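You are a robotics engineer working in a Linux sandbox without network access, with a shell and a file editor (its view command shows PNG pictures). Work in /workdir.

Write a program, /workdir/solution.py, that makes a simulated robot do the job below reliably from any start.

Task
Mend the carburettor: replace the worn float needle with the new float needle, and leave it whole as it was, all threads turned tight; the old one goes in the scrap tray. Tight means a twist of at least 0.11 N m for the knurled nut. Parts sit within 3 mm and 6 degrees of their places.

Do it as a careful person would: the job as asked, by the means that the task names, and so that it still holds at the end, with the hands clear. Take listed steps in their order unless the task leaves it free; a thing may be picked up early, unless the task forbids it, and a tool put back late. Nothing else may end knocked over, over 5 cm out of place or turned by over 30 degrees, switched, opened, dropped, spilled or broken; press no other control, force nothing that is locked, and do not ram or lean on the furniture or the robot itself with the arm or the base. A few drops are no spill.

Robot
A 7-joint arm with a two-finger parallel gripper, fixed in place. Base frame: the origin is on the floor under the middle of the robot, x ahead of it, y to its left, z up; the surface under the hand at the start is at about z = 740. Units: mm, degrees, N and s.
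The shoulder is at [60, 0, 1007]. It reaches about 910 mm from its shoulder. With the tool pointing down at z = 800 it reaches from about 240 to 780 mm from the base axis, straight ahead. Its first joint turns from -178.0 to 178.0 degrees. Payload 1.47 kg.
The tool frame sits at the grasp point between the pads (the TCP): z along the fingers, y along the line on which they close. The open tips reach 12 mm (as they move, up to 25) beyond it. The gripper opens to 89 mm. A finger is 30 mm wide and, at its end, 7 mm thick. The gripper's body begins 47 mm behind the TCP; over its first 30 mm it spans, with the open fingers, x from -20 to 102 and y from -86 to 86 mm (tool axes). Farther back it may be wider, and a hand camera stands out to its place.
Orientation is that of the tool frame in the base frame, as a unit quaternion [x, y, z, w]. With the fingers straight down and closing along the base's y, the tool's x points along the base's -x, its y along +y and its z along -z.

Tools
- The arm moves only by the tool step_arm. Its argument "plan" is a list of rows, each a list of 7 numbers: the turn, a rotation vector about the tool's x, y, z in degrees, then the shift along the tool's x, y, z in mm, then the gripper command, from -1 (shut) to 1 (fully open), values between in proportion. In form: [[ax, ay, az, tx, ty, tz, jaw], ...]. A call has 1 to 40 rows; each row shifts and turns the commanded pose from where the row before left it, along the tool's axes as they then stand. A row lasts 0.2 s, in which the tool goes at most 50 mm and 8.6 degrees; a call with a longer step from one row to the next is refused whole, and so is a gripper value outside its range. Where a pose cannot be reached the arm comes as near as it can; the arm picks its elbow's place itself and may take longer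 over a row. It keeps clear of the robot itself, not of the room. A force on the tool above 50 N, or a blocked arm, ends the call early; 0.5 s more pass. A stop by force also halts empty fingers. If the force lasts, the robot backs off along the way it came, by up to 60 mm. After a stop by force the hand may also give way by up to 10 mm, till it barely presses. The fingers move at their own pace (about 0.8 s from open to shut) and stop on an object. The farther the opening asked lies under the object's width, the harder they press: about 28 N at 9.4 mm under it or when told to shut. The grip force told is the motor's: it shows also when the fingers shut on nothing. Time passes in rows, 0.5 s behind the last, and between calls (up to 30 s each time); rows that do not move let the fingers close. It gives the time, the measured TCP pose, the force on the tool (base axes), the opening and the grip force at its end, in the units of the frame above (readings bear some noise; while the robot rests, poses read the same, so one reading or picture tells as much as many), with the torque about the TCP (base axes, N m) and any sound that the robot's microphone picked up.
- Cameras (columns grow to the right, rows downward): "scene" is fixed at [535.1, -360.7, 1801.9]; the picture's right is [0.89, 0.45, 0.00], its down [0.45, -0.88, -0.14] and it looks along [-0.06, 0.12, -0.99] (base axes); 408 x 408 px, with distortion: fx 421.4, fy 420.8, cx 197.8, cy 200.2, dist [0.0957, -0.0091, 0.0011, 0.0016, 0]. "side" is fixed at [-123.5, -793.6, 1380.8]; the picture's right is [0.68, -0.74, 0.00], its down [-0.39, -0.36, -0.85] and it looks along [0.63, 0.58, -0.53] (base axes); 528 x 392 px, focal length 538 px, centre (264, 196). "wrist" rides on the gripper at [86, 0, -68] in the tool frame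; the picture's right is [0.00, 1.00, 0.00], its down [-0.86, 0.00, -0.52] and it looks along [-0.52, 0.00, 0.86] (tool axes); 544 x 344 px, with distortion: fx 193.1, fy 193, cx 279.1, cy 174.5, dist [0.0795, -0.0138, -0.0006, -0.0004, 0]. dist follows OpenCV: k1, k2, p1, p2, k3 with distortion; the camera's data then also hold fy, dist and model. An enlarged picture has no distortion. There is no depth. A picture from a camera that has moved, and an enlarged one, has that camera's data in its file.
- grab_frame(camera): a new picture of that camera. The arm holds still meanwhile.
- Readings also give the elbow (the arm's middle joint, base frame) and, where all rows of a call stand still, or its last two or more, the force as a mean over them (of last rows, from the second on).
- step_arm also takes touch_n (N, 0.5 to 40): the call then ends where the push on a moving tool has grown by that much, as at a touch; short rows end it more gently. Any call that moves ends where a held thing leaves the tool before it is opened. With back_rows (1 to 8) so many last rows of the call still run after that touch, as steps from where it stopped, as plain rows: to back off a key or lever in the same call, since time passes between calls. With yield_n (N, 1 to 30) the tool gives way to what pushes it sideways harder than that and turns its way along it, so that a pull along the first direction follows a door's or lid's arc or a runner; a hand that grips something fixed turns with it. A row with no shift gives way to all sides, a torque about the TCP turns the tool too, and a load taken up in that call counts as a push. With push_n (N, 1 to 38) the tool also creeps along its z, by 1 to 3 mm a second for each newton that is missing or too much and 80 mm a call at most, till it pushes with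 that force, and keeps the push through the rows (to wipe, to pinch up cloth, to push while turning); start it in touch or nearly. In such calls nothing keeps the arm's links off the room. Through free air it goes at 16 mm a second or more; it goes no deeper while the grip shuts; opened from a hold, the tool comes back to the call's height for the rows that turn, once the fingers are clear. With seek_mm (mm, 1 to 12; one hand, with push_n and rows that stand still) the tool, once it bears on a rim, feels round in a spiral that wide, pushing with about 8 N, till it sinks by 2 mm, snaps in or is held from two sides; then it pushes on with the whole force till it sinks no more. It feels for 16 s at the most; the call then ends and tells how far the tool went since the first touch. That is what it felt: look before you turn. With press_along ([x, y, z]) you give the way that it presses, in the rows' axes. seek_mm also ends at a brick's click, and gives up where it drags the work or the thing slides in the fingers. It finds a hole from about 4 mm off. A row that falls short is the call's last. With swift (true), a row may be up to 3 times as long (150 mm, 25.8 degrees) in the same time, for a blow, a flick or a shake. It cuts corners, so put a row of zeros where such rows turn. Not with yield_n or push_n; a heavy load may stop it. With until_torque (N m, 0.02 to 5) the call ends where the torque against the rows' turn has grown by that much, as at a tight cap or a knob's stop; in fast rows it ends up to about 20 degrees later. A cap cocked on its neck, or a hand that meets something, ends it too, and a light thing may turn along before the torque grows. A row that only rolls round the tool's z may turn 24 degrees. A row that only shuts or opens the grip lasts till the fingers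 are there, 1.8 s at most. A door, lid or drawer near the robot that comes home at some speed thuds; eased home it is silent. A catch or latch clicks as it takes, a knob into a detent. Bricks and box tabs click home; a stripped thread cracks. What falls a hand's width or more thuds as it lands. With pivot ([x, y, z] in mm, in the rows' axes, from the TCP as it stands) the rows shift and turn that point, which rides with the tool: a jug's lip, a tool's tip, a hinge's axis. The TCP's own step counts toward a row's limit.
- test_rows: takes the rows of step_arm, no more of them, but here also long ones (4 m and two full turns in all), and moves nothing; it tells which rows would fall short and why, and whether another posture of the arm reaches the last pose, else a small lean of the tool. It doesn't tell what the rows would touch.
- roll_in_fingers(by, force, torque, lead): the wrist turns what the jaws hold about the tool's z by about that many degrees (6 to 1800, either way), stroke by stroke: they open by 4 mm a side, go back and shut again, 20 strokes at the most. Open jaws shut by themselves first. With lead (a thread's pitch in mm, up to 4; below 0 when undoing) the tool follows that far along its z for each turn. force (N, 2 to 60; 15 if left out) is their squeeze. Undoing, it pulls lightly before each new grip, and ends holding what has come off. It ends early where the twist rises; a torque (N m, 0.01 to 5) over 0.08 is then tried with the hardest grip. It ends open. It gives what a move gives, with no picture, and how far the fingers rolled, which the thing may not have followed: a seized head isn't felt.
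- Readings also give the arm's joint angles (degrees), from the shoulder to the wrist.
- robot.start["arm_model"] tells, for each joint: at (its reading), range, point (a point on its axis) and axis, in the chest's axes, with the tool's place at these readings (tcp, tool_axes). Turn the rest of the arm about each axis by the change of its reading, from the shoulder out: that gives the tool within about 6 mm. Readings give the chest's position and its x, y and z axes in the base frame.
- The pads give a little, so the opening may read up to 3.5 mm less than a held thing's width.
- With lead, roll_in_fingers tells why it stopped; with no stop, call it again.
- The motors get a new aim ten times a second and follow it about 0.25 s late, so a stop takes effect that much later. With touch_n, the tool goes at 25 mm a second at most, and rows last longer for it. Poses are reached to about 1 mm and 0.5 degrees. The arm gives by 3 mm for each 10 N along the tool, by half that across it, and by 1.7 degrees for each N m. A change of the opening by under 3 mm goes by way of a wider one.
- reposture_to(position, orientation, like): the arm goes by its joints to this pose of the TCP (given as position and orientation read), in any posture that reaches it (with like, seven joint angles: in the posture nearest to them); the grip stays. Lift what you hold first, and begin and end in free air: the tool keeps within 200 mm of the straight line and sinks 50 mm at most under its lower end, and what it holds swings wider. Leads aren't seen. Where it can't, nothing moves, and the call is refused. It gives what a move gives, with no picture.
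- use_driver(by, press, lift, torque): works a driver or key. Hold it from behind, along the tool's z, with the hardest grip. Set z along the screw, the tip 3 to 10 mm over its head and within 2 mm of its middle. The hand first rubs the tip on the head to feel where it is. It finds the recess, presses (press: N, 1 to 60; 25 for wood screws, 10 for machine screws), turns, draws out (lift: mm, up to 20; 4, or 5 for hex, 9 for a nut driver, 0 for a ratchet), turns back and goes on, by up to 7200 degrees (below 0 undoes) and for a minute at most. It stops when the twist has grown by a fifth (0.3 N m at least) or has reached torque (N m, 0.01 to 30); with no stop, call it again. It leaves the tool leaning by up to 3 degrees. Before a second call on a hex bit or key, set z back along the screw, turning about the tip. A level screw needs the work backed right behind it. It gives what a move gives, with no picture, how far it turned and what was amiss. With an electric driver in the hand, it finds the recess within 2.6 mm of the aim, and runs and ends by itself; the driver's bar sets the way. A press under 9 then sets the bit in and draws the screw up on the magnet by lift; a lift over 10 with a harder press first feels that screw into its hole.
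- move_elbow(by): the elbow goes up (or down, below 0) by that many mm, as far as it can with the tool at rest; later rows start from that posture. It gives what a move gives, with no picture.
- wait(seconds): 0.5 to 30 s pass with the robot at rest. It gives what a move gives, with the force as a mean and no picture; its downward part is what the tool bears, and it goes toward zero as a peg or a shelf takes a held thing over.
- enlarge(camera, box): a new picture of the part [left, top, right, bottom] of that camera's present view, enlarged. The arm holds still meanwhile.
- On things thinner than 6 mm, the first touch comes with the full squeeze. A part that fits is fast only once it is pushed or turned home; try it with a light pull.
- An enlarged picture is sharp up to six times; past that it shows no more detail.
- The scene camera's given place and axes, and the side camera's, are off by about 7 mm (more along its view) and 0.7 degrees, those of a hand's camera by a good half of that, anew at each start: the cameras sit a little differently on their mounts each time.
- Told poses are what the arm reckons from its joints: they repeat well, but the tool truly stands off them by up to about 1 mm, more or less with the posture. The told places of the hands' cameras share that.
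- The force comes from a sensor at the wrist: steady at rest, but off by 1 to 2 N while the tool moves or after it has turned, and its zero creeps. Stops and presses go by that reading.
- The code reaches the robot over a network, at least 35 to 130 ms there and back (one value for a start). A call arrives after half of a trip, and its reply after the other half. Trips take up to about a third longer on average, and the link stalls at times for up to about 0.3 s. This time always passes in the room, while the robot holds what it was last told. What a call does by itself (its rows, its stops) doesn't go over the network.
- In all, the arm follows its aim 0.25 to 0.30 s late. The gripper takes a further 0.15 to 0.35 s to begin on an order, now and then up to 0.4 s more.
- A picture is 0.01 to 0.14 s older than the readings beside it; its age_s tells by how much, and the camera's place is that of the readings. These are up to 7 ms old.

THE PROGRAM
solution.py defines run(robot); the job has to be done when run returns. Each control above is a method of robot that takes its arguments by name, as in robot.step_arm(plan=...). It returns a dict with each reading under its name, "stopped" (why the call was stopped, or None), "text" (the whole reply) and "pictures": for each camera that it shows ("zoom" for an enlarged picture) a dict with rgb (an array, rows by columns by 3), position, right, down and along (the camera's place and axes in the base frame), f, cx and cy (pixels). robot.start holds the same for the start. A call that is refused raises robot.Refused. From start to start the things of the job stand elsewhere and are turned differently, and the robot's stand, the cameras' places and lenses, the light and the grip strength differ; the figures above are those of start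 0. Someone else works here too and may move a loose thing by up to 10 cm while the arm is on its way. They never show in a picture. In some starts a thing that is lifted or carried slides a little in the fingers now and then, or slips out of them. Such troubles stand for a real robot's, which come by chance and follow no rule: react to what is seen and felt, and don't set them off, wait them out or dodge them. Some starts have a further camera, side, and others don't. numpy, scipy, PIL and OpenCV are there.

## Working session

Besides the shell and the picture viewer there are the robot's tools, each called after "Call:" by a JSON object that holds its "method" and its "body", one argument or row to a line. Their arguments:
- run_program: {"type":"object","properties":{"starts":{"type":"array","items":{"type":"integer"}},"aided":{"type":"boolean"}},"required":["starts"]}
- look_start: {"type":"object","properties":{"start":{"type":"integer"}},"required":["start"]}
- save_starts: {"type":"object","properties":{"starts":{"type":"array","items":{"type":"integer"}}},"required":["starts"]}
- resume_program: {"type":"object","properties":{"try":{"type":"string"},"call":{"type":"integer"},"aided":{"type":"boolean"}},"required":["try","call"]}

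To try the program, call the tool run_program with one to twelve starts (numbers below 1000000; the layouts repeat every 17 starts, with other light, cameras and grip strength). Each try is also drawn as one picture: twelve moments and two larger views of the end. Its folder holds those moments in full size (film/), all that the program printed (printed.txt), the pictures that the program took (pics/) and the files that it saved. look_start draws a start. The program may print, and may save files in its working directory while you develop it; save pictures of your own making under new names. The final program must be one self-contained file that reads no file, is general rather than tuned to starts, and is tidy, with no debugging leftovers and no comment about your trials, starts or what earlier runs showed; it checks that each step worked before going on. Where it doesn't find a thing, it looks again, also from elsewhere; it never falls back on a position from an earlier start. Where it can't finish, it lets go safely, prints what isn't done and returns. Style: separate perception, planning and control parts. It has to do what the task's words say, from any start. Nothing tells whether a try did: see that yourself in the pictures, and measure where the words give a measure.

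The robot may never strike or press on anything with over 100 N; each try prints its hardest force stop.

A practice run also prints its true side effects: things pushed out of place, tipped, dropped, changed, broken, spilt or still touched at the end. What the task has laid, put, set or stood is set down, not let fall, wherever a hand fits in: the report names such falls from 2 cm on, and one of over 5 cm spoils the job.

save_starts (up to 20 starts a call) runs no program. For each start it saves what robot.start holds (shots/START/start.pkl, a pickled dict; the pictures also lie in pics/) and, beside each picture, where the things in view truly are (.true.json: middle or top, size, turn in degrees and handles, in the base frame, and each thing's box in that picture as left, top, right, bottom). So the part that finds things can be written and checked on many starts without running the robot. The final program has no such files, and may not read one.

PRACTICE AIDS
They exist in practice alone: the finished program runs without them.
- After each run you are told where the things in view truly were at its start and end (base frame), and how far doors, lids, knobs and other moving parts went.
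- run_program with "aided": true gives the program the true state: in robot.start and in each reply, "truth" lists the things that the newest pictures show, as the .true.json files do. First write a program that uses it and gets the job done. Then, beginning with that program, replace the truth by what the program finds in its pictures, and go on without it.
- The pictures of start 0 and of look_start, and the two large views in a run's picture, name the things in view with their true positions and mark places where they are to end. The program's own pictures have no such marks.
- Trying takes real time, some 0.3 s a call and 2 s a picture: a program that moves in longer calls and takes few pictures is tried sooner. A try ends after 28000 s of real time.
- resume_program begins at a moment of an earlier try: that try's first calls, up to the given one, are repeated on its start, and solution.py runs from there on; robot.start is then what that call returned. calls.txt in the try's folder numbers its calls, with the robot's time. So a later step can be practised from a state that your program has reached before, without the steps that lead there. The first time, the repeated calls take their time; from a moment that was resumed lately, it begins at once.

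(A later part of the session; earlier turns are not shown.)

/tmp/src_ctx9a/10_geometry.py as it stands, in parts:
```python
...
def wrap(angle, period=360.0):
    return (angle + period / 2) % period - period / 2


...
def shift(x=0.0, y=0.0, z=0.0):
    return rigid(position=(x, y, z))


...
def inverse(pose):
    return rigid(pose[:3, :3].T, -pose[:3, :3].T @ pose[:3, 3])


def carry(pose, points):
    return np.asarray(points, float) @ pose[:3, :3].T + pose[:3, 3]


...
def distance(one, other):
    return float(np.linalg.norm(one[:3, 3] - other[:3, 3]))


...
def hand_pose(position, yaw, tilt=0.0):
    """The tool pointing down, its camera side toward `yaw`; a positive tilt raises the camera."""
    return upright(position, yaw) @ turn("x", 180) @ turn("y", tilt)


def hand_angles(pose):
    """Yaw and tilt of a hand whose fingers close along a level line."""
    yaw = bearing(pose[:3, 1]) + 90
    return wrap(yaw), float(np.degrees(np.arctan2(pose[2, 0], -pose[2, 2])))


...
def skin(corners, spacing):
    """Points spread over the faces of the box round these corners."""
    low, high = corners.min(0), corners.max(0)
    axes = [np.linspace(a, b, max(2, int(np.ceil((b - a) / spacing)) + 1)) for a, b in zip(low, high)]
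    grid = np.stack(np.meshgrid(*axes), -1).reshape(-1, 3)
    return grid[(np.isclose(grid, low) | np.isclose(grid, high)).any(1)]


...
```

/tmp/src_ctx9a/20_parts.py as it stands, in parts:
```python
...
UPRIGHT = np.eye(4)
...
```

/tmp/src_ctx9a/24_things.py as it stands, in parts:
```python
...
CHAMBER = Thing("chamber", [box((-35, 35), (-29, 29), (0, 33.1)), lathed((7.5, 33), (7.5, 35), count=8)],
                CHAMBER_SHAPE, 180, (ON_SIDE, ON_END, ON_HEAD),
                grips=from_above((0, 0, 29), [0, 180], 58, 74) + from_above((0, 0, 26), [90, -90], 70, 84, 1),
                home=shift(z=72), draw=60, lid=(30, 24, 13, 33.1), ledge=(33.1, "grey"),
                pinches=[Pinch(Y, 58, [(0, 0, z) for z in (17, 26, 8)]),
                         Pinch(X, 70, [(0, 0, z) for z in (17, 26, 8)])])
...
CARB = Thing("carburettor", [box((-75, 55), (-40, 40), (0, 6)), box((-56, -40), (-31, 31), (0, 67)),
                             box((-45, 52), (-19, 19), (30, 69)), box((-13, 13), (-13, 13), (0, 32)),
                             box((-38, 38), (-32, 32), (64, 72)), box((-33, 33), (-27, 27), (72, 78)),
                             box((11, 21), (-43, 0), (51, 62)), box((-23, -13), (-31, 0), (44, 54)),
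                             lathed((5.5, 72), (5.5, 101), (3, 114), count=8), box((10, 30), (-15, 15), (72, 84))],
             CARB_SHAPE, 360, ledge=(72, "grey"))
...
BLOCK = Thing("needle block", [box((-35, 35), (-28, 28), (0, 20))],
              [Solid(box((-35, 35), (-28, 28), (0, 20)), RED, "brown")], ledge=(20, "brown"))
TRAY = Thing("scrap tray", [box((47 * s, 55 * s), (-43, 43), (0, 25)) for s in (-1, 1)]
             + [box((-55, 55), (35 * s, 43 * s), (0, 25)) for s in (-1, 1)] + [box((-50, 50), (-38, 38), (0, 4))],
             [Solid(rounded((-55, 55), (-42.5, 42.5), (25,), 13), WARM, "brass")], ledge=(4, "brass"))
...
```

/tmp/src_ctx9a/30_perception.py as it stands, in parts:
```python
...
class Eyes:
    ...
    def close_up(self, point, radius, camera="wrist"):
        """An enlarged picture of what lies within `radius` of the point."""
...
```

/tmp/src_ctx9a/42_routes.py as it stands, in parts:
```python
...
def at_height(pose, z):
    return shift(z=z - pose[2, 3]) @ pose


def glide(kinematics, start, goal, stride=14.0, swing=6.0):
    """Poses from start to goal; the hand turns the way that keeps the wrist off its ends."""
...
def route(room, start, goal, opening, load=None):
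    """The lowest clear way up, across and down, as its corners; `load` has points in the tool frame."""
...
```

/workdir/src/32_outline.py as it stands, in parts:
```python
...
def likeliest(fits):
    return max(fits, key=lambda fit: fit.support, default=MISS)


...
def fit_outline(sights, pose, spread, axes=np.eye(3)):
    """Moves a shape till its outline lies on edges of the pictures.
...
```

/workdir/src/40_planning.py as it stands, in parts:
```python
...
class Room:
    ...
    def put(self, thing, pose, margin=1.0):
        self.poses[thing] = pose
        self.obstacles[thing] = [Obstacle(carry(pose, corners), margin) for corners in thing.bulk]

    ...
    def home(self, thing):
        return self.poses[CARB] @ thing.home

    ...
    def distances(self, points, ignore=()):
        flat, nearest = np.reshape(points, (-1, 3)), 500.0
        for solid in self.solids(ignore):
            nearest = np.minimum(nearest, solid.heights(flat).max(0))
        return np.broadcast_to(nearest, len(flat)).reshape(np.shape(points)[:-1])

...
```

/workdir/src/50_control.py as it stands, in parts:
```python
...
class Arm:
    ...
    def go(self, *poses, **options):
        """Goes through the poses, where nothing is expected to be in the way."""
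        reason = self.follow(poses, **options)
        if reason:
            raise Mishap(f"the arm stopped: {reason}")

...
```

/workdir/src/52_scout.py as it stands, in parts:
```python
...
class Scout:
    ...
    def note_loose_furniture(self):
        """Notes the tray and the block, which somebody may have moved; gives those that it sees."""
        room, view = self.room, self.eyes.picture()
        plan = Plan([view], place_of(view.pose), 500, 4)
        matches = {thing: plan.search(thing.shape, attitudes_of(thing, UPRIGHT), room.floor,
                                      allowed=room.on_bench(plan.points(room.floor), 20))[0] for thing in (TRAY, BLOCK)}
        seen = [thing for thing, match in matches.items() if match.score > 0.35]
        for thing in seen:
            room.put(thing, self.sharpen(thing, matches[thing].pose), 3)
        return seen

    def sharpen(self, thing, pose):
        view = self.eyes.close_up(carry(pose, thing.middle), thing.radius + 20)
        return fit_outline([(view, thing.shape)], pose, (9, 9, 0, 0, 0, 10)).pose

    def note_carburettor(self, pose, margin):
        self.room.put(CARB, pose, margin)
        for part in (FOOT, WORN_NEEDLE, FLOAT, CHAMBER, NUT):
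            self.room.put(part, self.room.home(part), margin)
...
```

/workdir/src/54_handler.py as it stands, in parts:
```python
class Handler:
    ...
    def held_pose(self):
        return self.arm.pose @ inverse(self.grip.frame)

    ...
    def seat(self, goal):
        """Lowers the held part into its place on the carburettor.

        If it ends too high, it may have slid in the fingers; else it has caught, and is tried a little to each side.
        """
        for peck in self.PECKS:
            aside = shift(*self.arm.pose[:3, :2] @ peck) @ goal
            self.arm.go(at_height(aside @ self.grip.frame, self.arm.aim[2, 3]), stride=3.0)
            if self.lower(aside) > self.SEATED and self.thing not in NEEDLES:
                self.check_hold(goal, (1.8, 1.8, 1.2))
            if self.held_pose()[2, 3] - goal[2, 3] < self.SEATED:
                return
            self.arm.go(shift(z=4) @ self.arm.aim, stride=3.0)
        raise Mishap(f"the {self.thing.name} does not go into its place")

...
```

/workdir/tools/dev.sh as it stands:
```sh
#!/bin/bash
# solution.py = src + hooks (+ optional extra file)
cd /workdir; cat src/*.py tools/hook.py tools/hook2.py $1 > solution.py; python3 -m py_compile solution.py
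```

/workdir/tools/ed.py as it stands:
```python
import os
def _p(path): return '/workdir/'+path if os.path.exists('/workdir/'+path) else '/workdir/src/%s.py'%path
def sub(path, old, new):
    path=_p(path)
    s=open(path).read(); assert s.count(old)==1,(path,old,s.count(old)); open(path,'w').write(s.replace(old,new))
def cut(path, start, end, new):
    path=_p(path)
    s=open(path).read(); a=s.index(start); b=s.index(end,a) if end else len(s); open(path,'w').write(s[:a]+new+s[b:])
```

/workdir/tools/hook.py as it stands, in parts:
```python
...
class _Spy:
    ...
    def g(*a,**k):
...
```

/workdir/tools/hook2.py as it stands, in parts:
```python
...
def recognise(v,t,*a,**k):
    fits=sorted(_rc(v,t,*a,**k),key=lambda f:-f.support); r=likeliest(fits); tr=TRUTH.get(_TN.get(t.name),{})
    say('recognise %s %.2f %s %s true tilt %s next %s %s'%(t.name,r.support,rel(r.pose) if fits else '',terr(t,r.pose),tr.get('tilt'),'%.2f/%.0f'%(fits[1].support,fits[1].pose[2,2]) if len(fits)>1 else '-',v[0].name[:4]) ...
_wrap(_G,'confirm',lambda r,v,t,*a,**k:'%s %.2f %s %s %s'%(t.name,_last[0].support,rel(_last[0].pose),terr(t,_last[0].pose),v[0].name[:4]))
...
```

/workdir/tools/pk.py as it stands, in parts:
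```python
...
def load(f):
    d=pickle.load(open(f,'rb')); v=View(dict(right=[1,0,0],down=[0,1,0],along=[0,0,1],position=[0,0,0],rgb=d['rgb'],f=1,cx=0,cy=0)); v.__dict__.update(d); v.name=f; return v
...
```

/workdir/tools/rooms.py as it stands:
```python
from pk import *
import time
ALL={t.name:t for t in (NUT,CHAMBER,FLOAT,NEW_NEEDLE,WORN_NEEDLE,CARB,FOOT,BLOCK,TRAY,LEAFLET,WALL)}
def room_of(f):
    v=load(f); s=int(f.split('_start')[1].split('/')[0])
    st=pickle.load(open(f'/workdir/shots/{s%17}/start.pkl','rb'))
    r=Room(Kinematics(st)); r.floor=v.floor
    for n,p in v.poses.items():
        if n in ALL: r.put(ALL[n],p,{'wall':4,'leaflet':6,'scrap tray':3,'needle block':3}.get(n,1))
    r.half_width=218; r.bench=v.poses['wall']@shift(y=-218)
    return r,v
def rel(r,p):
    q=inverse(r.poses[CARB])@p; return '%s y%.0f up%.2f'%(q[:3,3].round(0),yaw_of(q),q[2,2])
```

View /tmp/a.png

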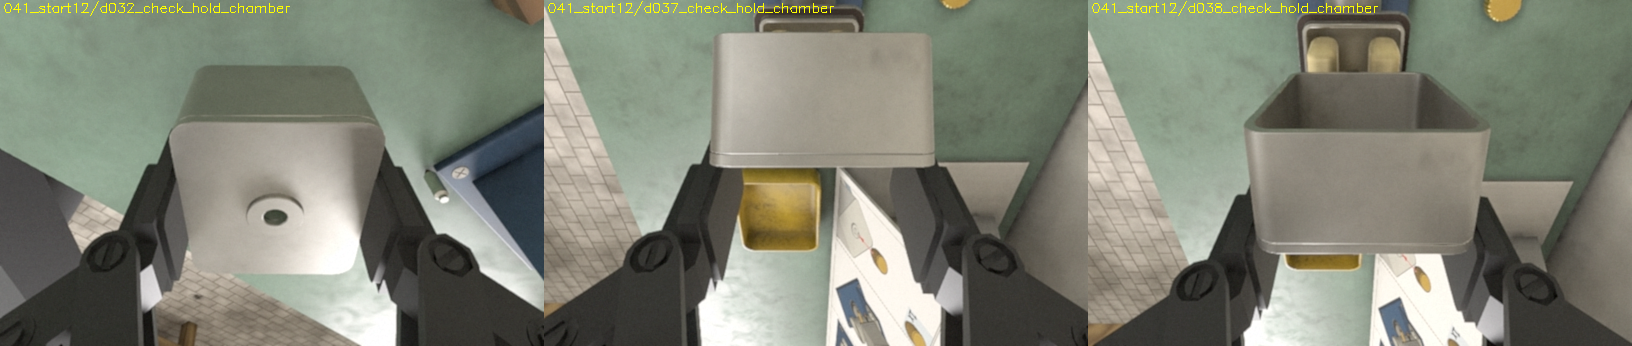

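```bash
cd /workdir; grep -n '^165\b' runs/041_start12/calls.txt | cut -c1-400; cat > tools/t32.py <<'E'
import sys; sys.path.insert(0,'/workdir/tools')
from rooms import *
r,v=room_of(glob.glob('/workdir/runs/041_start12/d037*')[0]); print(list(v.poses))
C=r.poses[CARB]; g=CHAMBER.grips[0]
a=hand_pose((220.2,-318.8,799.8),0.3); b=shift(z=60)@r.home(CHAMBER)@g.frame
if abs(wrap(hand_angles(b)[0]-45))>90: g=CHAMBER.grips[1]; b=shift(z=60)@r.home(CHAMBER)@g.frame
l=carry(inverse(g.frame),skin(CHAMBER.corners,8)); load=np.vstack([l,l+(0,0,10)])
w=route(r,a,b,58,load)
for p in w: print(rel(r,p))
for s,e in zip(w,w[1:]):
    if distance(s,e)>0.1:
        for p in glide(r.kinematics,s,e,10,7.5): print('  ',rel(r,p),'%.1f'%r.distances(carry(p,l)).min())
E
python3 tools/t32.py; ls runs/041_start12/film | head -20; grep -h slide_in_hand runs/0[34]*/said.txt | grep -o 'hand [a-z]* 0\.[0-9]* shift \[[^]]*\]' | python3 -c "
import sys,re
from collections import defaultdict
D=defaultdict(list)
for l in sys.stdin:
    t=l.split()[1]; v=[float(x) for x in l.split('[')[1].strip(']\n').split()]; D[t].append(v)
for t,v in D.items(): print(t,len(v),sorted([(round(x[2],1),round(x[0],1)) for x in v if abs(x[2])>3 or abs(x[0])>3]))
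"
```

```text
165:165 283.4 s step_arm
['wall', 'leaflet', 'carburettor', 'end of the foot plate, between its screws', 'worn needle', 'float', 'scrap tray', 'needle block', 'new needle', 'nut']
[-165.  -75.   59.] y136 up-1.00
[-165.  -75.   59.] y136 up-1.00
[-63. -29. 161.] y163 up-1.00
[  0.   0. 161.] y180 up-1.00
[  0.   0. 161.] y180 up-1.00
   [-165.  -75.   59.] y136 up-1.00 43.8
   [-159.  -72.   66.] y137 up-1.00 37.3
   [-152.  -69.   72.] y139 up-1.00 37.7
   [-146.  -66.   78.] y141 up-1.00 30.4
   [-140.  -63.   85.] y142 up-1.00 36.8
   [-133.  -60.   91.] y144 up-1.00 31.0
   [-127.  -58.   97.] y146 up-1.00 24.7
   [-121.  -55.  104.] y148 up-1.00 18.5
   [-114.  -52.  110.] y149 up-1.00 14.9
   [-108.  -49.  116.] y151 up-1.00 20.5
   [-102.  -46.  123.] y153 up-1.00 22.6
   [-95. -43. 129.] y154 up-1.00 23.0
   [-89. -40. 136.] y156 up-1.00 19.4
   [-83. -37. 142.] y158 up-1.00 17.7
   [-76. -35. 148.] y160 up-1.00 24.1
   [-70. -32. 155.] y161 up-1.00 29.0
   [-63. -29. 161.] y163 up-1.00 23.2
   [-63. -29. 161.] y163 up-1.00 23.2
   [-54. -25. 161.] y165 up-1.00 18.8
   [-45. -21. 161.] y168 up-1.00 18.8
   [-36. -16. 161.] y170 up-1.00 18.8
   [-27. -12. 161.] y173 up-1.00 18.8
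   [-18.  -8. 161.] y175 up-1.00 18.8
   [ -9.  -4. 161.] y178 up-1.00 18.8
   [  0.   0. 161.] y180 up-1.00 18.8
00_0s.png
01_26s.png
02_68s.png
03_91s.png
04_116s.png
05_148s.png
06_211s.png
07_263s.png
08_326s.png
09_403s.png
10_567s.png
11_657s.png
nut 194 [(-3.7, 0.8), (4.3, 1.1), (7.2, 0.7), (8.4, 0.4)]
chamber 313 [(-13.3, 2.6), (-8.4, 0.2), (-2.8, 7.5), (-2.5, 6.2), (-0.2, -3.1), (0.7, -3.5), (3.3, -2.4), (3.4, -1.2), (3.6, -3.8), (3.6, -0.6), (4.1, 4.3), (4.2, -0.3), (4.3, -0.3), (4.6, 10.5), (5.7, -1.1), (6.2, -0.9), (6.2, 0.1), (6.5, -0.7), (6.7, 0.2), (6.7, 0.3), (6.8, -0.9), (7.0, 0.8), (7.4, 0.2), (8.5, 0.6), (10.3, -0.8), (11.0, 8.9), (11.5, -2.3)]
float 196 [(-2.1, 7.2), (3.2, -1.0), (3.5, 0.4), (3.7, -6.4), (3.7, -0.5), (5.2, -0.4), (5.3, -1.0), (5.3, -0.6), (7.1, 0.0), (8.2, 0.3), (8.2, 1.1), (8.5, -1.2), (10.1, -0.5)]
```

```bash
cd /workdir; python3 - <<'E'
import sys; sys.path.insert(0,'tools')
from ed import *
sub('54_handler','''            if self.held_pose()[2, 3] - goal[2, 3] < self.SEATED:
                return
            self.arm.go(shift(z=4) @ self.arm.aim, stride=3.0)
''','''            short = self.held_pose()[2, 3] - goal[2, 3]
            if short < self.SEATED:
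                return
            if short > 25:
                break
            self.arm.go(shift(z=4) @ self.arm.aim, stride=3.0)
''')
E
tools/dev.sh
```

```text
(no output)
```

Call:
{"method": "run_program", "body": {
  "starts": [217,214],
  "aided": true
}}

```text
start 217: the program ran to its end; ended at 879 s after 441 calls; force stops 0; side effects: none; picture: runs/042_start217/film.png
truly, at the start (base frame, mm): new float needle middle [487.0, 275.0, 743.0], turned 146.0 degrees; float chamber middle [453.0, 332.0, 829.0], turned -45.0 degrees; knurled nut middle [453.0, 332.0, 854.0], turned -45.0 degrees; carb scrap top [573.0, 170.0, 744.0], turned -45.0 degrees; scrap tray middle [573.0, 170.0, 752.0], turned -45.0 degrees
truly, at the end (base frame, mm): float chamber middle [453.0, 333.0, 829.0], turned -45.0 degrees; knurled nut middle [453.0, 332.0, 854.0], turned -103.0 degrees; worn float needle middle [573.0, 171.0, 754.0], turned -75.0 degrees; carb scrap top [573.0, 170.0, 744.0], turned -45.0 degrees; needle block middle [368.0, 488.0, 750.0], turned -45.0 degrees; scrap tray middle [573.0, 170.0, 752.0], turned -45.0 degrees; carburettor leaflet middle [803.0, 185.0, 873.0], turned -46.0 degrees
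[441 t879] END cpu 51 j3max 43 j7max 158

start 214: the program ran to its end; ended at 850 s after 448 calls; force stops 0; side effects: none; picture: runs/042_start214/film.png
truly, at the start (base frame, mm): new float needle middle [100.0, 562.0, 743.0], turned -105.0 degrees; float chamber middle [185.0, 505.0, 829.0], turned 0.0 degrees; knurled nut middle [185.0, 505.0, 854.0], turned 0.0 degrees; carb scrap top [385.0, 475.0, 744.0], turned 0.0 degrees; needle block middle [15.0, 555.0, 750.0], turned 0.0 degrees
truly, at the end (base frame, mm): float chamber middle [185.0, 505.0, 829.0], turned 0.0 degrees; knurled nut middle [185.0, 505.0, 854.0], turned 169.0 degrees; worn float needle middle [386.0, 473.0, 754.0], turned 0.0 degrees; carb scrap top [385.0, 475.0, 744.0], turned 0.0 degrees; needle block middle [15.0, 555.0, 750.0], turned 0.0 degrees; scrap tray middle [385.0, 475.0, 752.0], turned 0.0 degrees; carburettor leaflet middle [530.0, 648.0, 873.0], turned 0.0 degrees
[112 t204] step_arm STOPPED: stopped in row 12: the held thing left the tool; the commanded pose is now the measured one
Trying again: the arm stopped: stopped in row 12: the held thing left the tool; the commanded pose is now the measured one.
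[448 t850] END cpu 48 j3max 36 j7max 144
```

```bash
cd /workdir; head -24 runs/042_start217/said.txt | cut -c1-170 | sed 's/true tilt//'; grep -A8 STOPPED runs/042_start214/said.txt | cut -c1-170
```

```text
[11 t19] calibrate 0.71 [ 83.9   1.9 -65.9]
[16 t19] note_loose_furniture scrap tray [198. -29.   0.] y180 needle block [-170.6   50.1    0. ] y-180
[26 t28] spot new needle 0.45 [ 271.2 -191.4    0. ] y45 up1.00
[30 t42] feel_floor 742.01
[36 t56] measure_carburettor 0.59 err [-0.7  1.   1.6] z741.1
[40 t66] recognise new needle 0.33 [ 224.9 -193.7    0.9] y45 up1.00 err [ -12.3 -238.     9. ]  90 next 0.31/1 d021
[45 t72] note_loose_furniture scrap tray [200.9 -32.5   0.9] y-180 needle block [-155.7   51.2    0.9] y-180
[55 t77] spot new needle 0.67 [ 68.5 -24.3   4.4] y105 up0.00 | 0.65 [ 55.8 -35.7   0.9] y45 up1.00 | 0.55 [55.1 24.2  0.9] y45 up1.00
[59 t93] recognise new needle 0.67 [ 67.2 -25.1   4.3] y102 up0.00 err [0.7 1.1 2.4]  90 next 0.53/0 d034
[63 t101] confirm nut 0.66 [  0.2   0.1 107.5] y0 up1.00 err [-0.5  1.   1.6] d036
[125 t229] undo done range 180
[127 t232] slide_in_hand nut 0.72 shift [-0.5  0.   0. ] err [0.  0.2 1.1] d038
[129 t237] lower nut [-15.  105.    0.9] y135 up1.00 yaw 135 tilt 0 short -0.6
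[135 t246] recognise nut 0.68 [-14.4 105.4   1.2] y44 up1.00 err [-0.4  0.8  2.3]  0 next 0.53/-1 d039
[139 t254] confirm chamber 0.54 [ 0.1  0.  71.9] y-0 up1.00 err [-0.5  0.8  1.5] d041
[144 t267] take chamber yaw -180 tilt 0 op 58.1
[146 t270] slide_in_hand chamber 0.51 shift [0.4 0.  3.4] err [-0.9  0.5  1.3] d043
[149 t276] lower chamber [-165.   -75.     0.9] y45 up1.00 yaw -135 tilt 0 short -1.1
[155 t285] recognise chamber 0.61 [-165.4  -74.9    0.4] y45 up1.00 err [-0.7  0.8  2. ]  0 next 0.49/-1 d044
[159 t294] confirm float 0.49 [ 0.4 -0.6 71.3] y1 up1.00 err [-0.4  0.1  0.5] d046
[164 t306] take float yaw 0 tilt 0 op 44.8
[166 t311] slide_in_hand float 0.61 shift [-1.1  0.   1. ] err [-0.4  0.1  0. ] d048
[168 t316] lower float [-285.  -105.     0.9] y45 up1.00 yaw 45 tilt 0 short -0.6
[174 t324] recognise float 0.62 [-285.3 -104.7    0.6] y45 up1.00 err [-0.7  0.5  1.7]  0 next 0.44/-1 d049
[112 t204] step_arm STOPPED: stopped in row 12: the held thing left the tool; the commanded pose is now the measured one
[112 t204] RAISE in try_travel Mishap('the arm stopped: stopped in row 12: the held thing left the tool; the commanded pose is now the measured one')
[114 t206] recover done
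[118 t212] recognise nut 0.67 [-22.8  97.2   0.2] y-4 up1.00 err [1.8 0.3 0.9] true tilt 0 next 0.50/-1 d025
[122 t220] confirm chamber 0.59 [ 0.4  0.6 71.7] y0 up1.00 err [1.4 0.4 0.9] d027
[127 t232] take chamber yaw -180 tilt 0 op 58.0
[129 t235] slide_in_hand chamber 0.47 shift [0.8 0.  0.8] err [-0.   0.4  0.2] d029
[131 t240] lower chamber [-165.   -75.    -0.2] y0 up1.00 yaw -180 tilt 0 short 0.5
[137 t248] recognise chamber 0.62 [-164.7  -75.1   -0.4] y0 up1.00 err [0.9 0.8 0.8] true tilt 0 next 0.50/-1 d030
```

```bash
cd /workdir; cat > tools/t33.py <<'E'
import sys; sys.path.insert(0,'/workdir/tools')
from rooms import *
import re
n=0
for d in sorted(glob.glob('/workdir/runs/03[6-9]_start*')+glob.glob('/workdir/runs/04[0-2]_start*')):
    for th,tag in ((TRAY,'scraptray'),(BLOCK,'needleblock')):
        fs=sorted(glob.glob(d+'/d*_sharpen_'+tag+'.pkl')); allf=sorted(glob.glob(d+'/d*.pkl'))
        first=None
        for f in fs:
            i=allf.index(f)
            nxt=next((g for g in allf[i+1:] if 'sharpen' not in g),None)
            if not nxt: continue
            new=pickle.load(open(nxt,'rb'))['poses'].get(th.name); n+=1
            if first is None: first=new; continue
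            e=distance(new,first)
            if 7<e<40:
                v=load(f); a=fit_outline([(v,th.shape)],new,(2,2,0,0,0,2)); b=fit_outline([(v,th.shape)],at_height(first,new[2,3]),(9,9,0,0,0,10))
                print(f.split('runs/')[1],'err %.0f op %.0f'%(e,v.opening),'support %.2f'%a.support,'from old %.2f err %.0f'%(b.support,distance(b.pose,first)))
            elif e>=40: first=new
print(n)
E
python3 tools/t33.py
```

```text
037_start179/d059_sharpen_scraptray.pkl err 16 op 46 support 0.56 from old 0.56 err 0
038_start202/d063_sharpen_scraptray.pkl err 14 op 46 support 0.58 from old 0.57 err 0
039_start203/d095_sharpen_scraptray.pkl err 15 op 20 support 0.43 from old 0.56 err 1
040_start214/d106_sharpen_scraptray.pkl err 12 op 20 support 0.56 from old 0.56 err 3
040_start217/d024_sharpen_scraptray.pkl err 20 op 20 support 0.62 from old 0.52 err 9
040_start217/d162_sharpen_scraptray.pkl err 8 op 20 support 0.59 from old 0.59 err 2
041_start12/d114_sharpen_scraptray.pkl err 12 op 20 support 0.55 from old 0.56 err 3
041_start5/d065_sharpen_needleblock.pkl err 9 op 46 support 0.70 from old 0.70 err 9
041_start9/d077_sharpen_scraptray.pkl err 32 op 82 support 0.32 from old 0.54 err 8
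042_start217/d025_sharpen_needleblock.pkl err 15 op 20 support 0.35 from old 0.70 err 2
503
```

```bash
cd /workdir; python3 - <<'E'
import sys; sys.path.insert(0,'tools')
from ed import *
sub('52_scout','''            room.put(thing, self.sharpen(thing, matches[thing].pose), 3)
        return seen

    def sharpen(self, thing, pose):
        view = self.eyes.close_up(carry(pose, thing.middle), thing.radius + 20)
        return fit_outline([(view, thing.shape)], pose, (9, 9, 0, 0, 0, 10)).pose
''','''            room.put(thing, self.sharpen(thing, matches[thing].pose), 3)
        return seen

    def sharpen(self, thing, pose):
        """A thing's pose from an enlarged picture, starting from a rough one, or from the last if that is close."""
        view = self.eyes.close_up(carry(pose, thing.middle), thing.radius + 20)
        last = self.room.poses.get(thing, UPRIGHT)
        starts = [pose, at_height(last, pose[2, 3])] if distance(last, pose) < 40 else [pose]
        return likeliest(fit_outline([(view, thing.shape)], start, (9, 9, 0, 0, 0, 10)) for start in starts).pose
''')
E
tools/dev.sh
```

```text
(no output)
```

Call:
{"method": "run_program", "body": {
  "starts": [222,223,224,225,226,227,228,229,230,231,232,233]
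}}

```text
start 222: the program ran to its end; ended at 784 s after 397 calls; force stops 0; side effects: none; picture: runs/043_start222/film.png
truly, at the start (base frame, mm): new float needle middle [412.0, 259.0, 743.0], turned -162.0 degrees; float chamber middle [453.0, 332.0, 829.0], turned -45.0 degrees; knurled nut middle [453.0, 332.0, 854.0], turned -45.0 degrees; carb scrap top [573.0, 170.0, 744.0], turned -45.0 degrees
truly, at the end (base frame, mm): float chamber middle [453.0, 333.0, 829.0], turned -45.0 degrees; knurled nut middle [453.0, 332.0, 854.0], turned -83.0 degrees; worn float needle middle [573.0, 171.0, 754.0], turned -75.0 degrees; carb scrap top [573.0, 170.0, 744.0], turned -45.0 degrees; needle block middle [368.0, 488.0, 750.0], turned -45.0 degrees; scrap tray middle [573.0, 170.0, 752.0], turned -45.0 degrees; carburettor leaflet middle [794.0, 172.0, 873.0], turned -45.0 degrees
[397 t784] END cpu 48 j3max 42 j7max 158

start 223: the program ran to its end; ended at 698 s after 363 calls; force stops 0; side effects: none; picture: runs/043_start223/film.png
truly, at the start (base frame, mm): new float needle middle [459.0, 144.0, 743.0], turned 106.0 degrees; float chamber middle [455.0, -85.0, 829.0], turned -90.0 degrees; knurled nut middle [455.0, -85.0, 854.0], turned -90.0 degrees; carb scrap top [425.0, -285.0, 744.0], turned -90.0 degrees; needle block middle [505.0, 85.0, 750.0], turned -90.0 degrees
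truly, at the end (base frame, mm): new float needle middle [455.0, -101.0, 822.0], turned 76.0 degrees; float chamber middle [455.0, -85.0, 829.0], turned -90.0 degrees; knurled nut middle [455.0, -85.0, 854.0], turned -117.0 degrees; worn float needle middle [424.0, -283.0, 754.0], turned -120.0 degrees; carb scrap top [425.0, -285.0, 744.0], turned -90.0 degrees; needle block middle [505.0, 85.0, 750.0], turned -90.0 degrees; scrap tray middle [425.0, -285.0, 752.0], turned -90.0 degrees; carburettor leaflet middle [597.0, -386.0, 873.0], turned -91.0 degrees
[363 t698] END cpu 42 j3max 55 j7max 161

start 224: the program ran to its end; ended at 672 s after 337 calls; force stops 0; side effects: none; picture: runs/043_start224/film.png
truly, at the start (base frame, mm): new float needle middle [472.0, 432.0, 750.0], turned -162.0 degrees; float chamber middle [523.0, 191.0, 829.0], turned -45.0 degrees; knurled nut middle [523.0, 191.0, 854.0], turned -45.0 degrees; carb scrap top [578.0, 289.0, 744.0], turned 62.0 degrees; carburettor leaflet middle [804.0, -32.0, 873.0], turned -62.0 degrees
truly, at the end (base frame, mm): float chamber middle [523.0, 191.0, 829.0], turned -45.0 degrees; knurled nut middle [523.0, 191.0, 854.0], turned 114.0 degrees; worn float needle middle [575.0, 290.0, 754.0], turned -88.0 degrees; carb scrap top [578.0, 289.0, 744.0], turned 62.0 degrees; scrap tray middle [578.0, 289.0, 752.0], turned 62.0 degrees; needle block middle [438.0, 346.0, 750.0], turned -45.0 degrees; carburettor leaflet middle [804.0, -32.0, 873.0], turned -62.0 degrees
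[337 t672] END cpu 38 j3max 54 j7max 148

start 225: the program ran to its end; ended at 703 s after 359 calls; force stops 0; side effects: none; picture: runs/043_start225/film.png
truly, at the start (base frame, mm): new float needle middle [414.0, -184.0, 743.0], turned -89.0 degrees; float chamber middle [455.0, -85.0, 829.0], turned -90.0 degrees; knurled nut middle [455.0, -85.0, 854.0], turned -90.0 degrees; carb scrap top [425.0, -285.0, 744.0], turned -90.0 degrees; needle block middle [505.0, 85.0, 750.0], turned -90.0 degrees
truly, at the end (base frame, mm): float chamber middle [455.0, -85.0, 829.0], turned -90.0 degrees; knurled nut middle [455.0, -85.0, 854.0], turned -103.0 degrees; worn float needle middle [425.0, -285.0, 754.0], turned -120.0 degrees; carb scrap top [425.0, -285.0, 744.0], turned -90.0 degrees; needle block middle [505.0, 85.0, 750.0], turned -90.0 degrees; scrap tray middle [425.0, -285.0, 752.0], turned -90.0 degrees; carburettor leaflet middle [591.0, -412.0, 873.0], turned -89.0 degrees
[359 t703] END cpu 40 j3max 52 j7max 154

start 226: the program ran to its end; ended at 640 s after 327 calls; force stops 0; side effects: none; picture: runs/043_start226/film.png
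truly, at the start (base frame, mm): float chamber middle [405.0, -185.0, 829.0], turned -90.0 degrees; knurled nut middle [405.0, -185.0, 854.0], turned -90.0 degrees; carb scrap top [375.0, -385.0, 744.0], turned -90.0 degrees; needle block middle [455.0, -15.0, 750.0], turned -90.0 degrees
truly, at the end (base frame, mm): float chamber middle [405.0, -185.0, 829.0], turned -90.0 degrees; knurled nut middle [405.0, -185.0, 854.0], turned -148.0 degrees; worn float needle middle [376.0, -387.0, 754.0], turned -120.0 degrees; carb scrap top [375.0, -385.0, 744.0], turned -90.0 degrees; needle block middle [455.0, -15.0, 750.0], turned -90.0 degrees; scrap tray middle [375.0, -385.0, 752.0], turned -90.0 degrees; carburettor leaflet middle [541.0, -518.0, 873.0], turned -90.0 degrees
[327 t640] END cpu 37 j3max 59 j7max 151

start 227: the program ran to its end; ended at 623 s after 340 calls; force stops 0; side effects: none; picture: runs/043_start227/film.png
truly, at the start (base frame, mm): float chamber middle [488.0, 297.0, 829.0], turned -45.0 degrees; knurled nut middle [488.0, 297.0, 854.0], turned -45.0 degrees; carb scrap top [608.0, 134.0, 744.0], turned -45.0 degrees
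truly, at the end (base frame, mm): float chamber middle [488.0, 296.0, 829.0], turned -45.0 degrees; knurled nut middle [488.0, 297.0, 854.0], turned -79.0 degrees; worn float needle middle [607.0, 133.0, 754.0], turned -75.0 degrees; carb scrap top [608.0, 134.0, 744.0], turned -45.0 degrees; needle block middle [403.0, 453.0, 750.0], turned -45.0 degrees; scrap tray middle [608.0, 134.0, 752.0], turned -45.0 degrees; carburettor leaflet middle [822.0, 152.0, 873.0], turned -45.0 degrees
[340 t623] END cpu 38 j3max 43 j7max 139

start 228: the program ran to its end; ended at 663 s after 344 calls; force stops 0; side effects: none; picture: runs/043_start228/film.png
truly, at the start (base frame, mm): float chamber middle [453.0, 262.0, 829.0], turned -45.0 degrees; knurled nut middle [453.0, 262.0, 854.0], turned -45.0 degrees; carb scrap top [516.0, 362.0, 744.0], turned -138.0 degrees
truly, at the end (base frame, mm): float chamber middle [453.0, 262.0, 829.0], turned -45.0 degrees; knurled nut middle [453.0, 262.0, 854.0], turned -37.0 degrees; worn float needle middle [518.0, 362.0, 754.0], turned 12.0 degrees; carb scrap top [516.0, 362.0, 744.0], turned -138.0 degrees; scrap tray middle [516.0, 362.0, 752.0], turned -138.0 degrees; needle block middle [368.0, 417.0, 750.0], turned -45.0 degrees; carburettor leaflet middle [729.0, 145.0, 873.0], turned -46.0 degrees
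[344 t663] END cpu 39 j3max 44 j7max 149

start 229: the program ran to its end; ended at 873 s after 442 calls; force stops 0; side effects: none; picture: runs/043_start229/film.png
truly, at the start (base frame, mm): new float needle middle [403.0, 307.0, 750.0], turned -21.0 degrees; float chamber middle [488.0, 297.0, 829.0], turned -45.0 degrees; knurled nut middle [488.0, 297.0, 854.0], turned -45.0 degrees; carb scrap top [552.0, 380.0, 744.0], turned -149.0 degrees; scrap tray middle [552.0, 380.0, 752.0], turned -149.0 degrees; carburettor leaflet middle [710.0, 112.0, 873.0], turned -63.0 degrees; needle block middle [403.0, 453.0, 750.0], turned -45.0 degrees
truly, at the end (base frame, mm): new float needle middle [499.0, 285.0, 822.0], turned 80.0 degrees; float chamber middle [488.0, 297.0, 829.0], turned -45.0 degrees; knurled nut middle [488.0, 297.0, 854.0], turned -32.0 degrees; worn float needle middle [552.0, 379.0, 754.0], turned 31.0 degrees; carb scrap top [552.0, 380.0, 744.0], turned -149.0 degrees; scrap tray middle [552.0, 380.0, 752.0], turned -149.0 degrees; needle block middle [403.0, 453.0, 750.0], turned -45.0 degrees; carburettor leaflet middle [710.0, 112.0, 873.0], turned -63.0 degrees
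[203 t396] step_arm STOPPED: stopped in row 23: the held thing left the tool; the commanded pose is now the measured one
Trying again: the arm stopped: stopped in row 23: the held thing left the tool; the commanded pose is now the measured one.
[442 t873] END cpu 49 j3max 56 j7max 151

start 230: the program ran to its end; ended at 647 s after 344 calls; force stops 0; side effects: none; picture: runs/043_start230/film.png
truly, at the start (base frame, mm): new float needle middle [443.0, 18.0, 750.0], turned -99.0 degrees; float chamber middle [405.0, -235.0, 829.0], turned -90.0 degrees; knurled nut middle [405.0, -235.0, 854.0], turned -90.0 degrees; carb scrap top [375.0, -435.0, 744.0], turned -90.0 degrees; needle block middle [455.0, -65.0, 750.0], turned -90.0 degrees
truly, at the end (base frame, mm): float chamber middle [405.0, -235.0, 829.0], turned -90.0 degrees; knurled nut middle [405.0, -235.0, 854.0], turned 44.0 degrees; worn float needle middle [373.0, -435.0, 754.0], turned -120.0 degrees; carb scrap top [375.0, -435.0, 744.0], turned -90.0 degrees; needle block middle [455.0, -65.0, 750.0], turned -90.0 degrees; scrap tray middle [375.0, -435.0, 752.0], turned -90.0 degrees; carburettor leaflet middle [549.0, -580.0, 873.0], turned -90.0 degrees
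[344 t647] END cpu 37 j3max 65 j7max 143

start 231: the program ran to its end; ended at 850 s after 444 calls; force stops 0; side effects: none; picture: runs/043_start231/film.png
truly, at the start (base frame, mm): new float needle middle [100.0, 562.0, 743.0], turned -105.0 degrees; float chamber middle [185.0, 505.0, 829.0], turned 0.0 degrees; knurled nut middle [185.0, 505.0, 854.0], turned 0.0 degrees; carb scrap top [385.0, 475.0, 744.0], turned 0.0 degrees; scrap tray middle [385.0, 475.0, 752.0], turned 0.0 degrees; needle block middle [15.0, 555.0, 750.0], turned 0.0 degrees; carburettor leaflet middle [530.0, 648.0, 873.0], turned 0.0 degrees
truly, at the end (base frame, mm): float chamber middle [185.0, 505.0, 829.0], turned 0.0 degrees; knurled nut middle [185.0, 505.0, 854.0], turned -18.0 degrees; worn float needle middle [384.0, 475.0, 754.0], turned -25.0 degrees; carb scrap top [385.0, 475.0, 744.0], turned 0.0 degrees; needle block middle [15.0, 555.0, 750.0], turned 0.0 degrees; scrap tray middle [385.0, 475.0, 752.0], turned 0.0 degrees; carburettor leaflet middle [530.0, 648.0, 873.0], turned 0.0 degrees
Trying again: the float has slipped.
[146 t264] step_arm STOPPED: stopped in row 1: the held thing left the tool; the commanded pose is now the measured one
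Trying again: the fingers have not closed on the float.
[444 t850] END cpu 59 j3max 34 j7max 147

start 232: the program ran to its end; ended at 631 s after 332 calls; force stops 0; side effects: none; picture: runs/043_start232/film.png
truly, at the start (base frame, mm): new float needle middle [430.0, -86.0, 750.0], turned -33.0 degrees; float chamber middle [455.0, -235.0, 829.0], turned -90.0 degrees; knurled nut middle [455.0, -235.0, 854.0], turned -90.0 degrees; carb scrap top [425.0, -435.0, 744.0], turned -90.0 degrees; scrap tray middle [425.0, -435.0, 752.0], turned -90.0 degrees; carburettor leaflet middle [594.0, -567.0, 873.0], turned -89.0 degrees
truly, at the end (base frame, mm): float chamber middle [455.0, -235.0, 829.0], turned -90.0 degrees; knurled nut middle [455.0, -235.0, 854.0], turned 27.0 degrees; worn float needle middle [426.0, -436.0, 754.0], turned -120.0 degrees; carb scrap top [425.0, -435.0, 744.0], turned -90.0 degrees; needle block middle [505.0, -65.0, 750.0], turned -90.0 degrees; scrap tray middle [425.0, -435.0, 752.0], turned -90.0 degrees; carburettor leaflet middle [594.0, -567.0, 873.0], turned -89.0 degrees
[332 t631] END cpu 38 j3max 100 j7max 135

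start 233: the program ran to its end; ended at 688 s after 360 calls; force stops 0; side effects: none; picture: runs/043_start233/film.png
truly, at the start (base frame, mm): float chamber middle [155.0, -488.0, 829.0], turned -135.0 degrees; knurled nut middle [155.0, -488.0, 854.0], turned -135.0 degrees; carb scrap top [-7.0, -608.0, 744.0], turned -135.0 degrees; needle block middle [311.0, -403.0, 750.0], turned -135.0 degrees; scrap tray middle [-7.0, -608.0, 752.0], turned -135.0 degrees
truly, at the end (base frame, mm): float chamber middle [156.0, -488.0, 829.0], turned -135.0 degrees; knurled nut middle [155.0, -488.0, 854.0], turned -2.0 degrees; worn float needle middle [-7.0, -609.0, 754.0], turned -165.0 degrees; carb scrap top [-7.0, -608.0, 744.0], turned -135.0 degrees; needle block middle [311.0, -403.0, 750.0], turned -135.0 degrees; scrap tray middle [-7.0, -608.0, 752.0], turned -135.0 degrees; carburettor leaflet middle [-3.0, -826.0, 873.0], turned -135.0 degrees
Trying again: the fingers have not closed on the nut.
[360 t688] END cpu 44 j3max 42 j7max 152
```

```bash
cd /workdir && ls && wc -l src/*.py && python3 tools/rep.py 043 | sed 's/26:spot | //' | head -80
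```

```text
__pycache__
pics
runs
shots
solution.py
src
start0
tools
v
   24 src/00_head.py
  117 src/10_geometry.py
   17 src/20_parts.py
   69 src/22_shapes.py
  100 src/24_things.py
  114 src/30_perception.py
  108 src/31_plan.py
  213 src/32_outline.py
  217 src/40_planning.py
   86 src/42_routes.py
  155 src/44_moves.py
  119 src/50_control.py
  206 src/52_scout.py
  244 src/54_handler.py
  168 src/60_job.py
 1957 total
== 222 L1 397 t784 | r.29 | 53:spot | new needle up0.00 | END cpu 48 j3max 42 j7max 158 
== 223 L2 363 t698 | new needle up0.00 | c.46 | END cpu 42 j3max 55 j7max 161 
== 224 L3 337 t672 | 223:short float 2.4 | 228:short float 4.6 | END cpu 38 j3max 54 j7max 148 
== 225 L4 359 t703 | new needle up0.00 | END cpu 40 j3max 52 j7max 154 
== 226 L5 327 t640 | END cpu 37 j3max 59 j7max 151 
== 227 L6 340 t623 | 225:short float 2.5 | 229:short float 7.2 | 234:short float 2.6 | END cpu 38 j3max 43 j7max 139 
== 228 L7 344 t663 | 144:short chamber 4.0 | END cpu 39 j3max 44 j7max 149 
== 229 L8 442 t873 | 203:!try_travel: row 23: held thing left tool | new needle up0.00 | END cpu 49 j3max 56 j7max 151 
== 230 L9 344 t647 | END cpu 37 j3max 65 j7max 143 
== 231 L10 444 t850 | new needle up0.00 | 301:!take:fingers have not closed on float | r.19 | 321:spot | END cpu 59 j3max 34 j7max 147 
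== 232 L11 332 t631 | END cpu 38 j3max 100 j7max 135 
== 233 L12 360 t688 | c.47 | 265:!take:fingers have not closed on nut | r.00 | 285:spot | END cpu 44 j3max 42 j7max 152 
```

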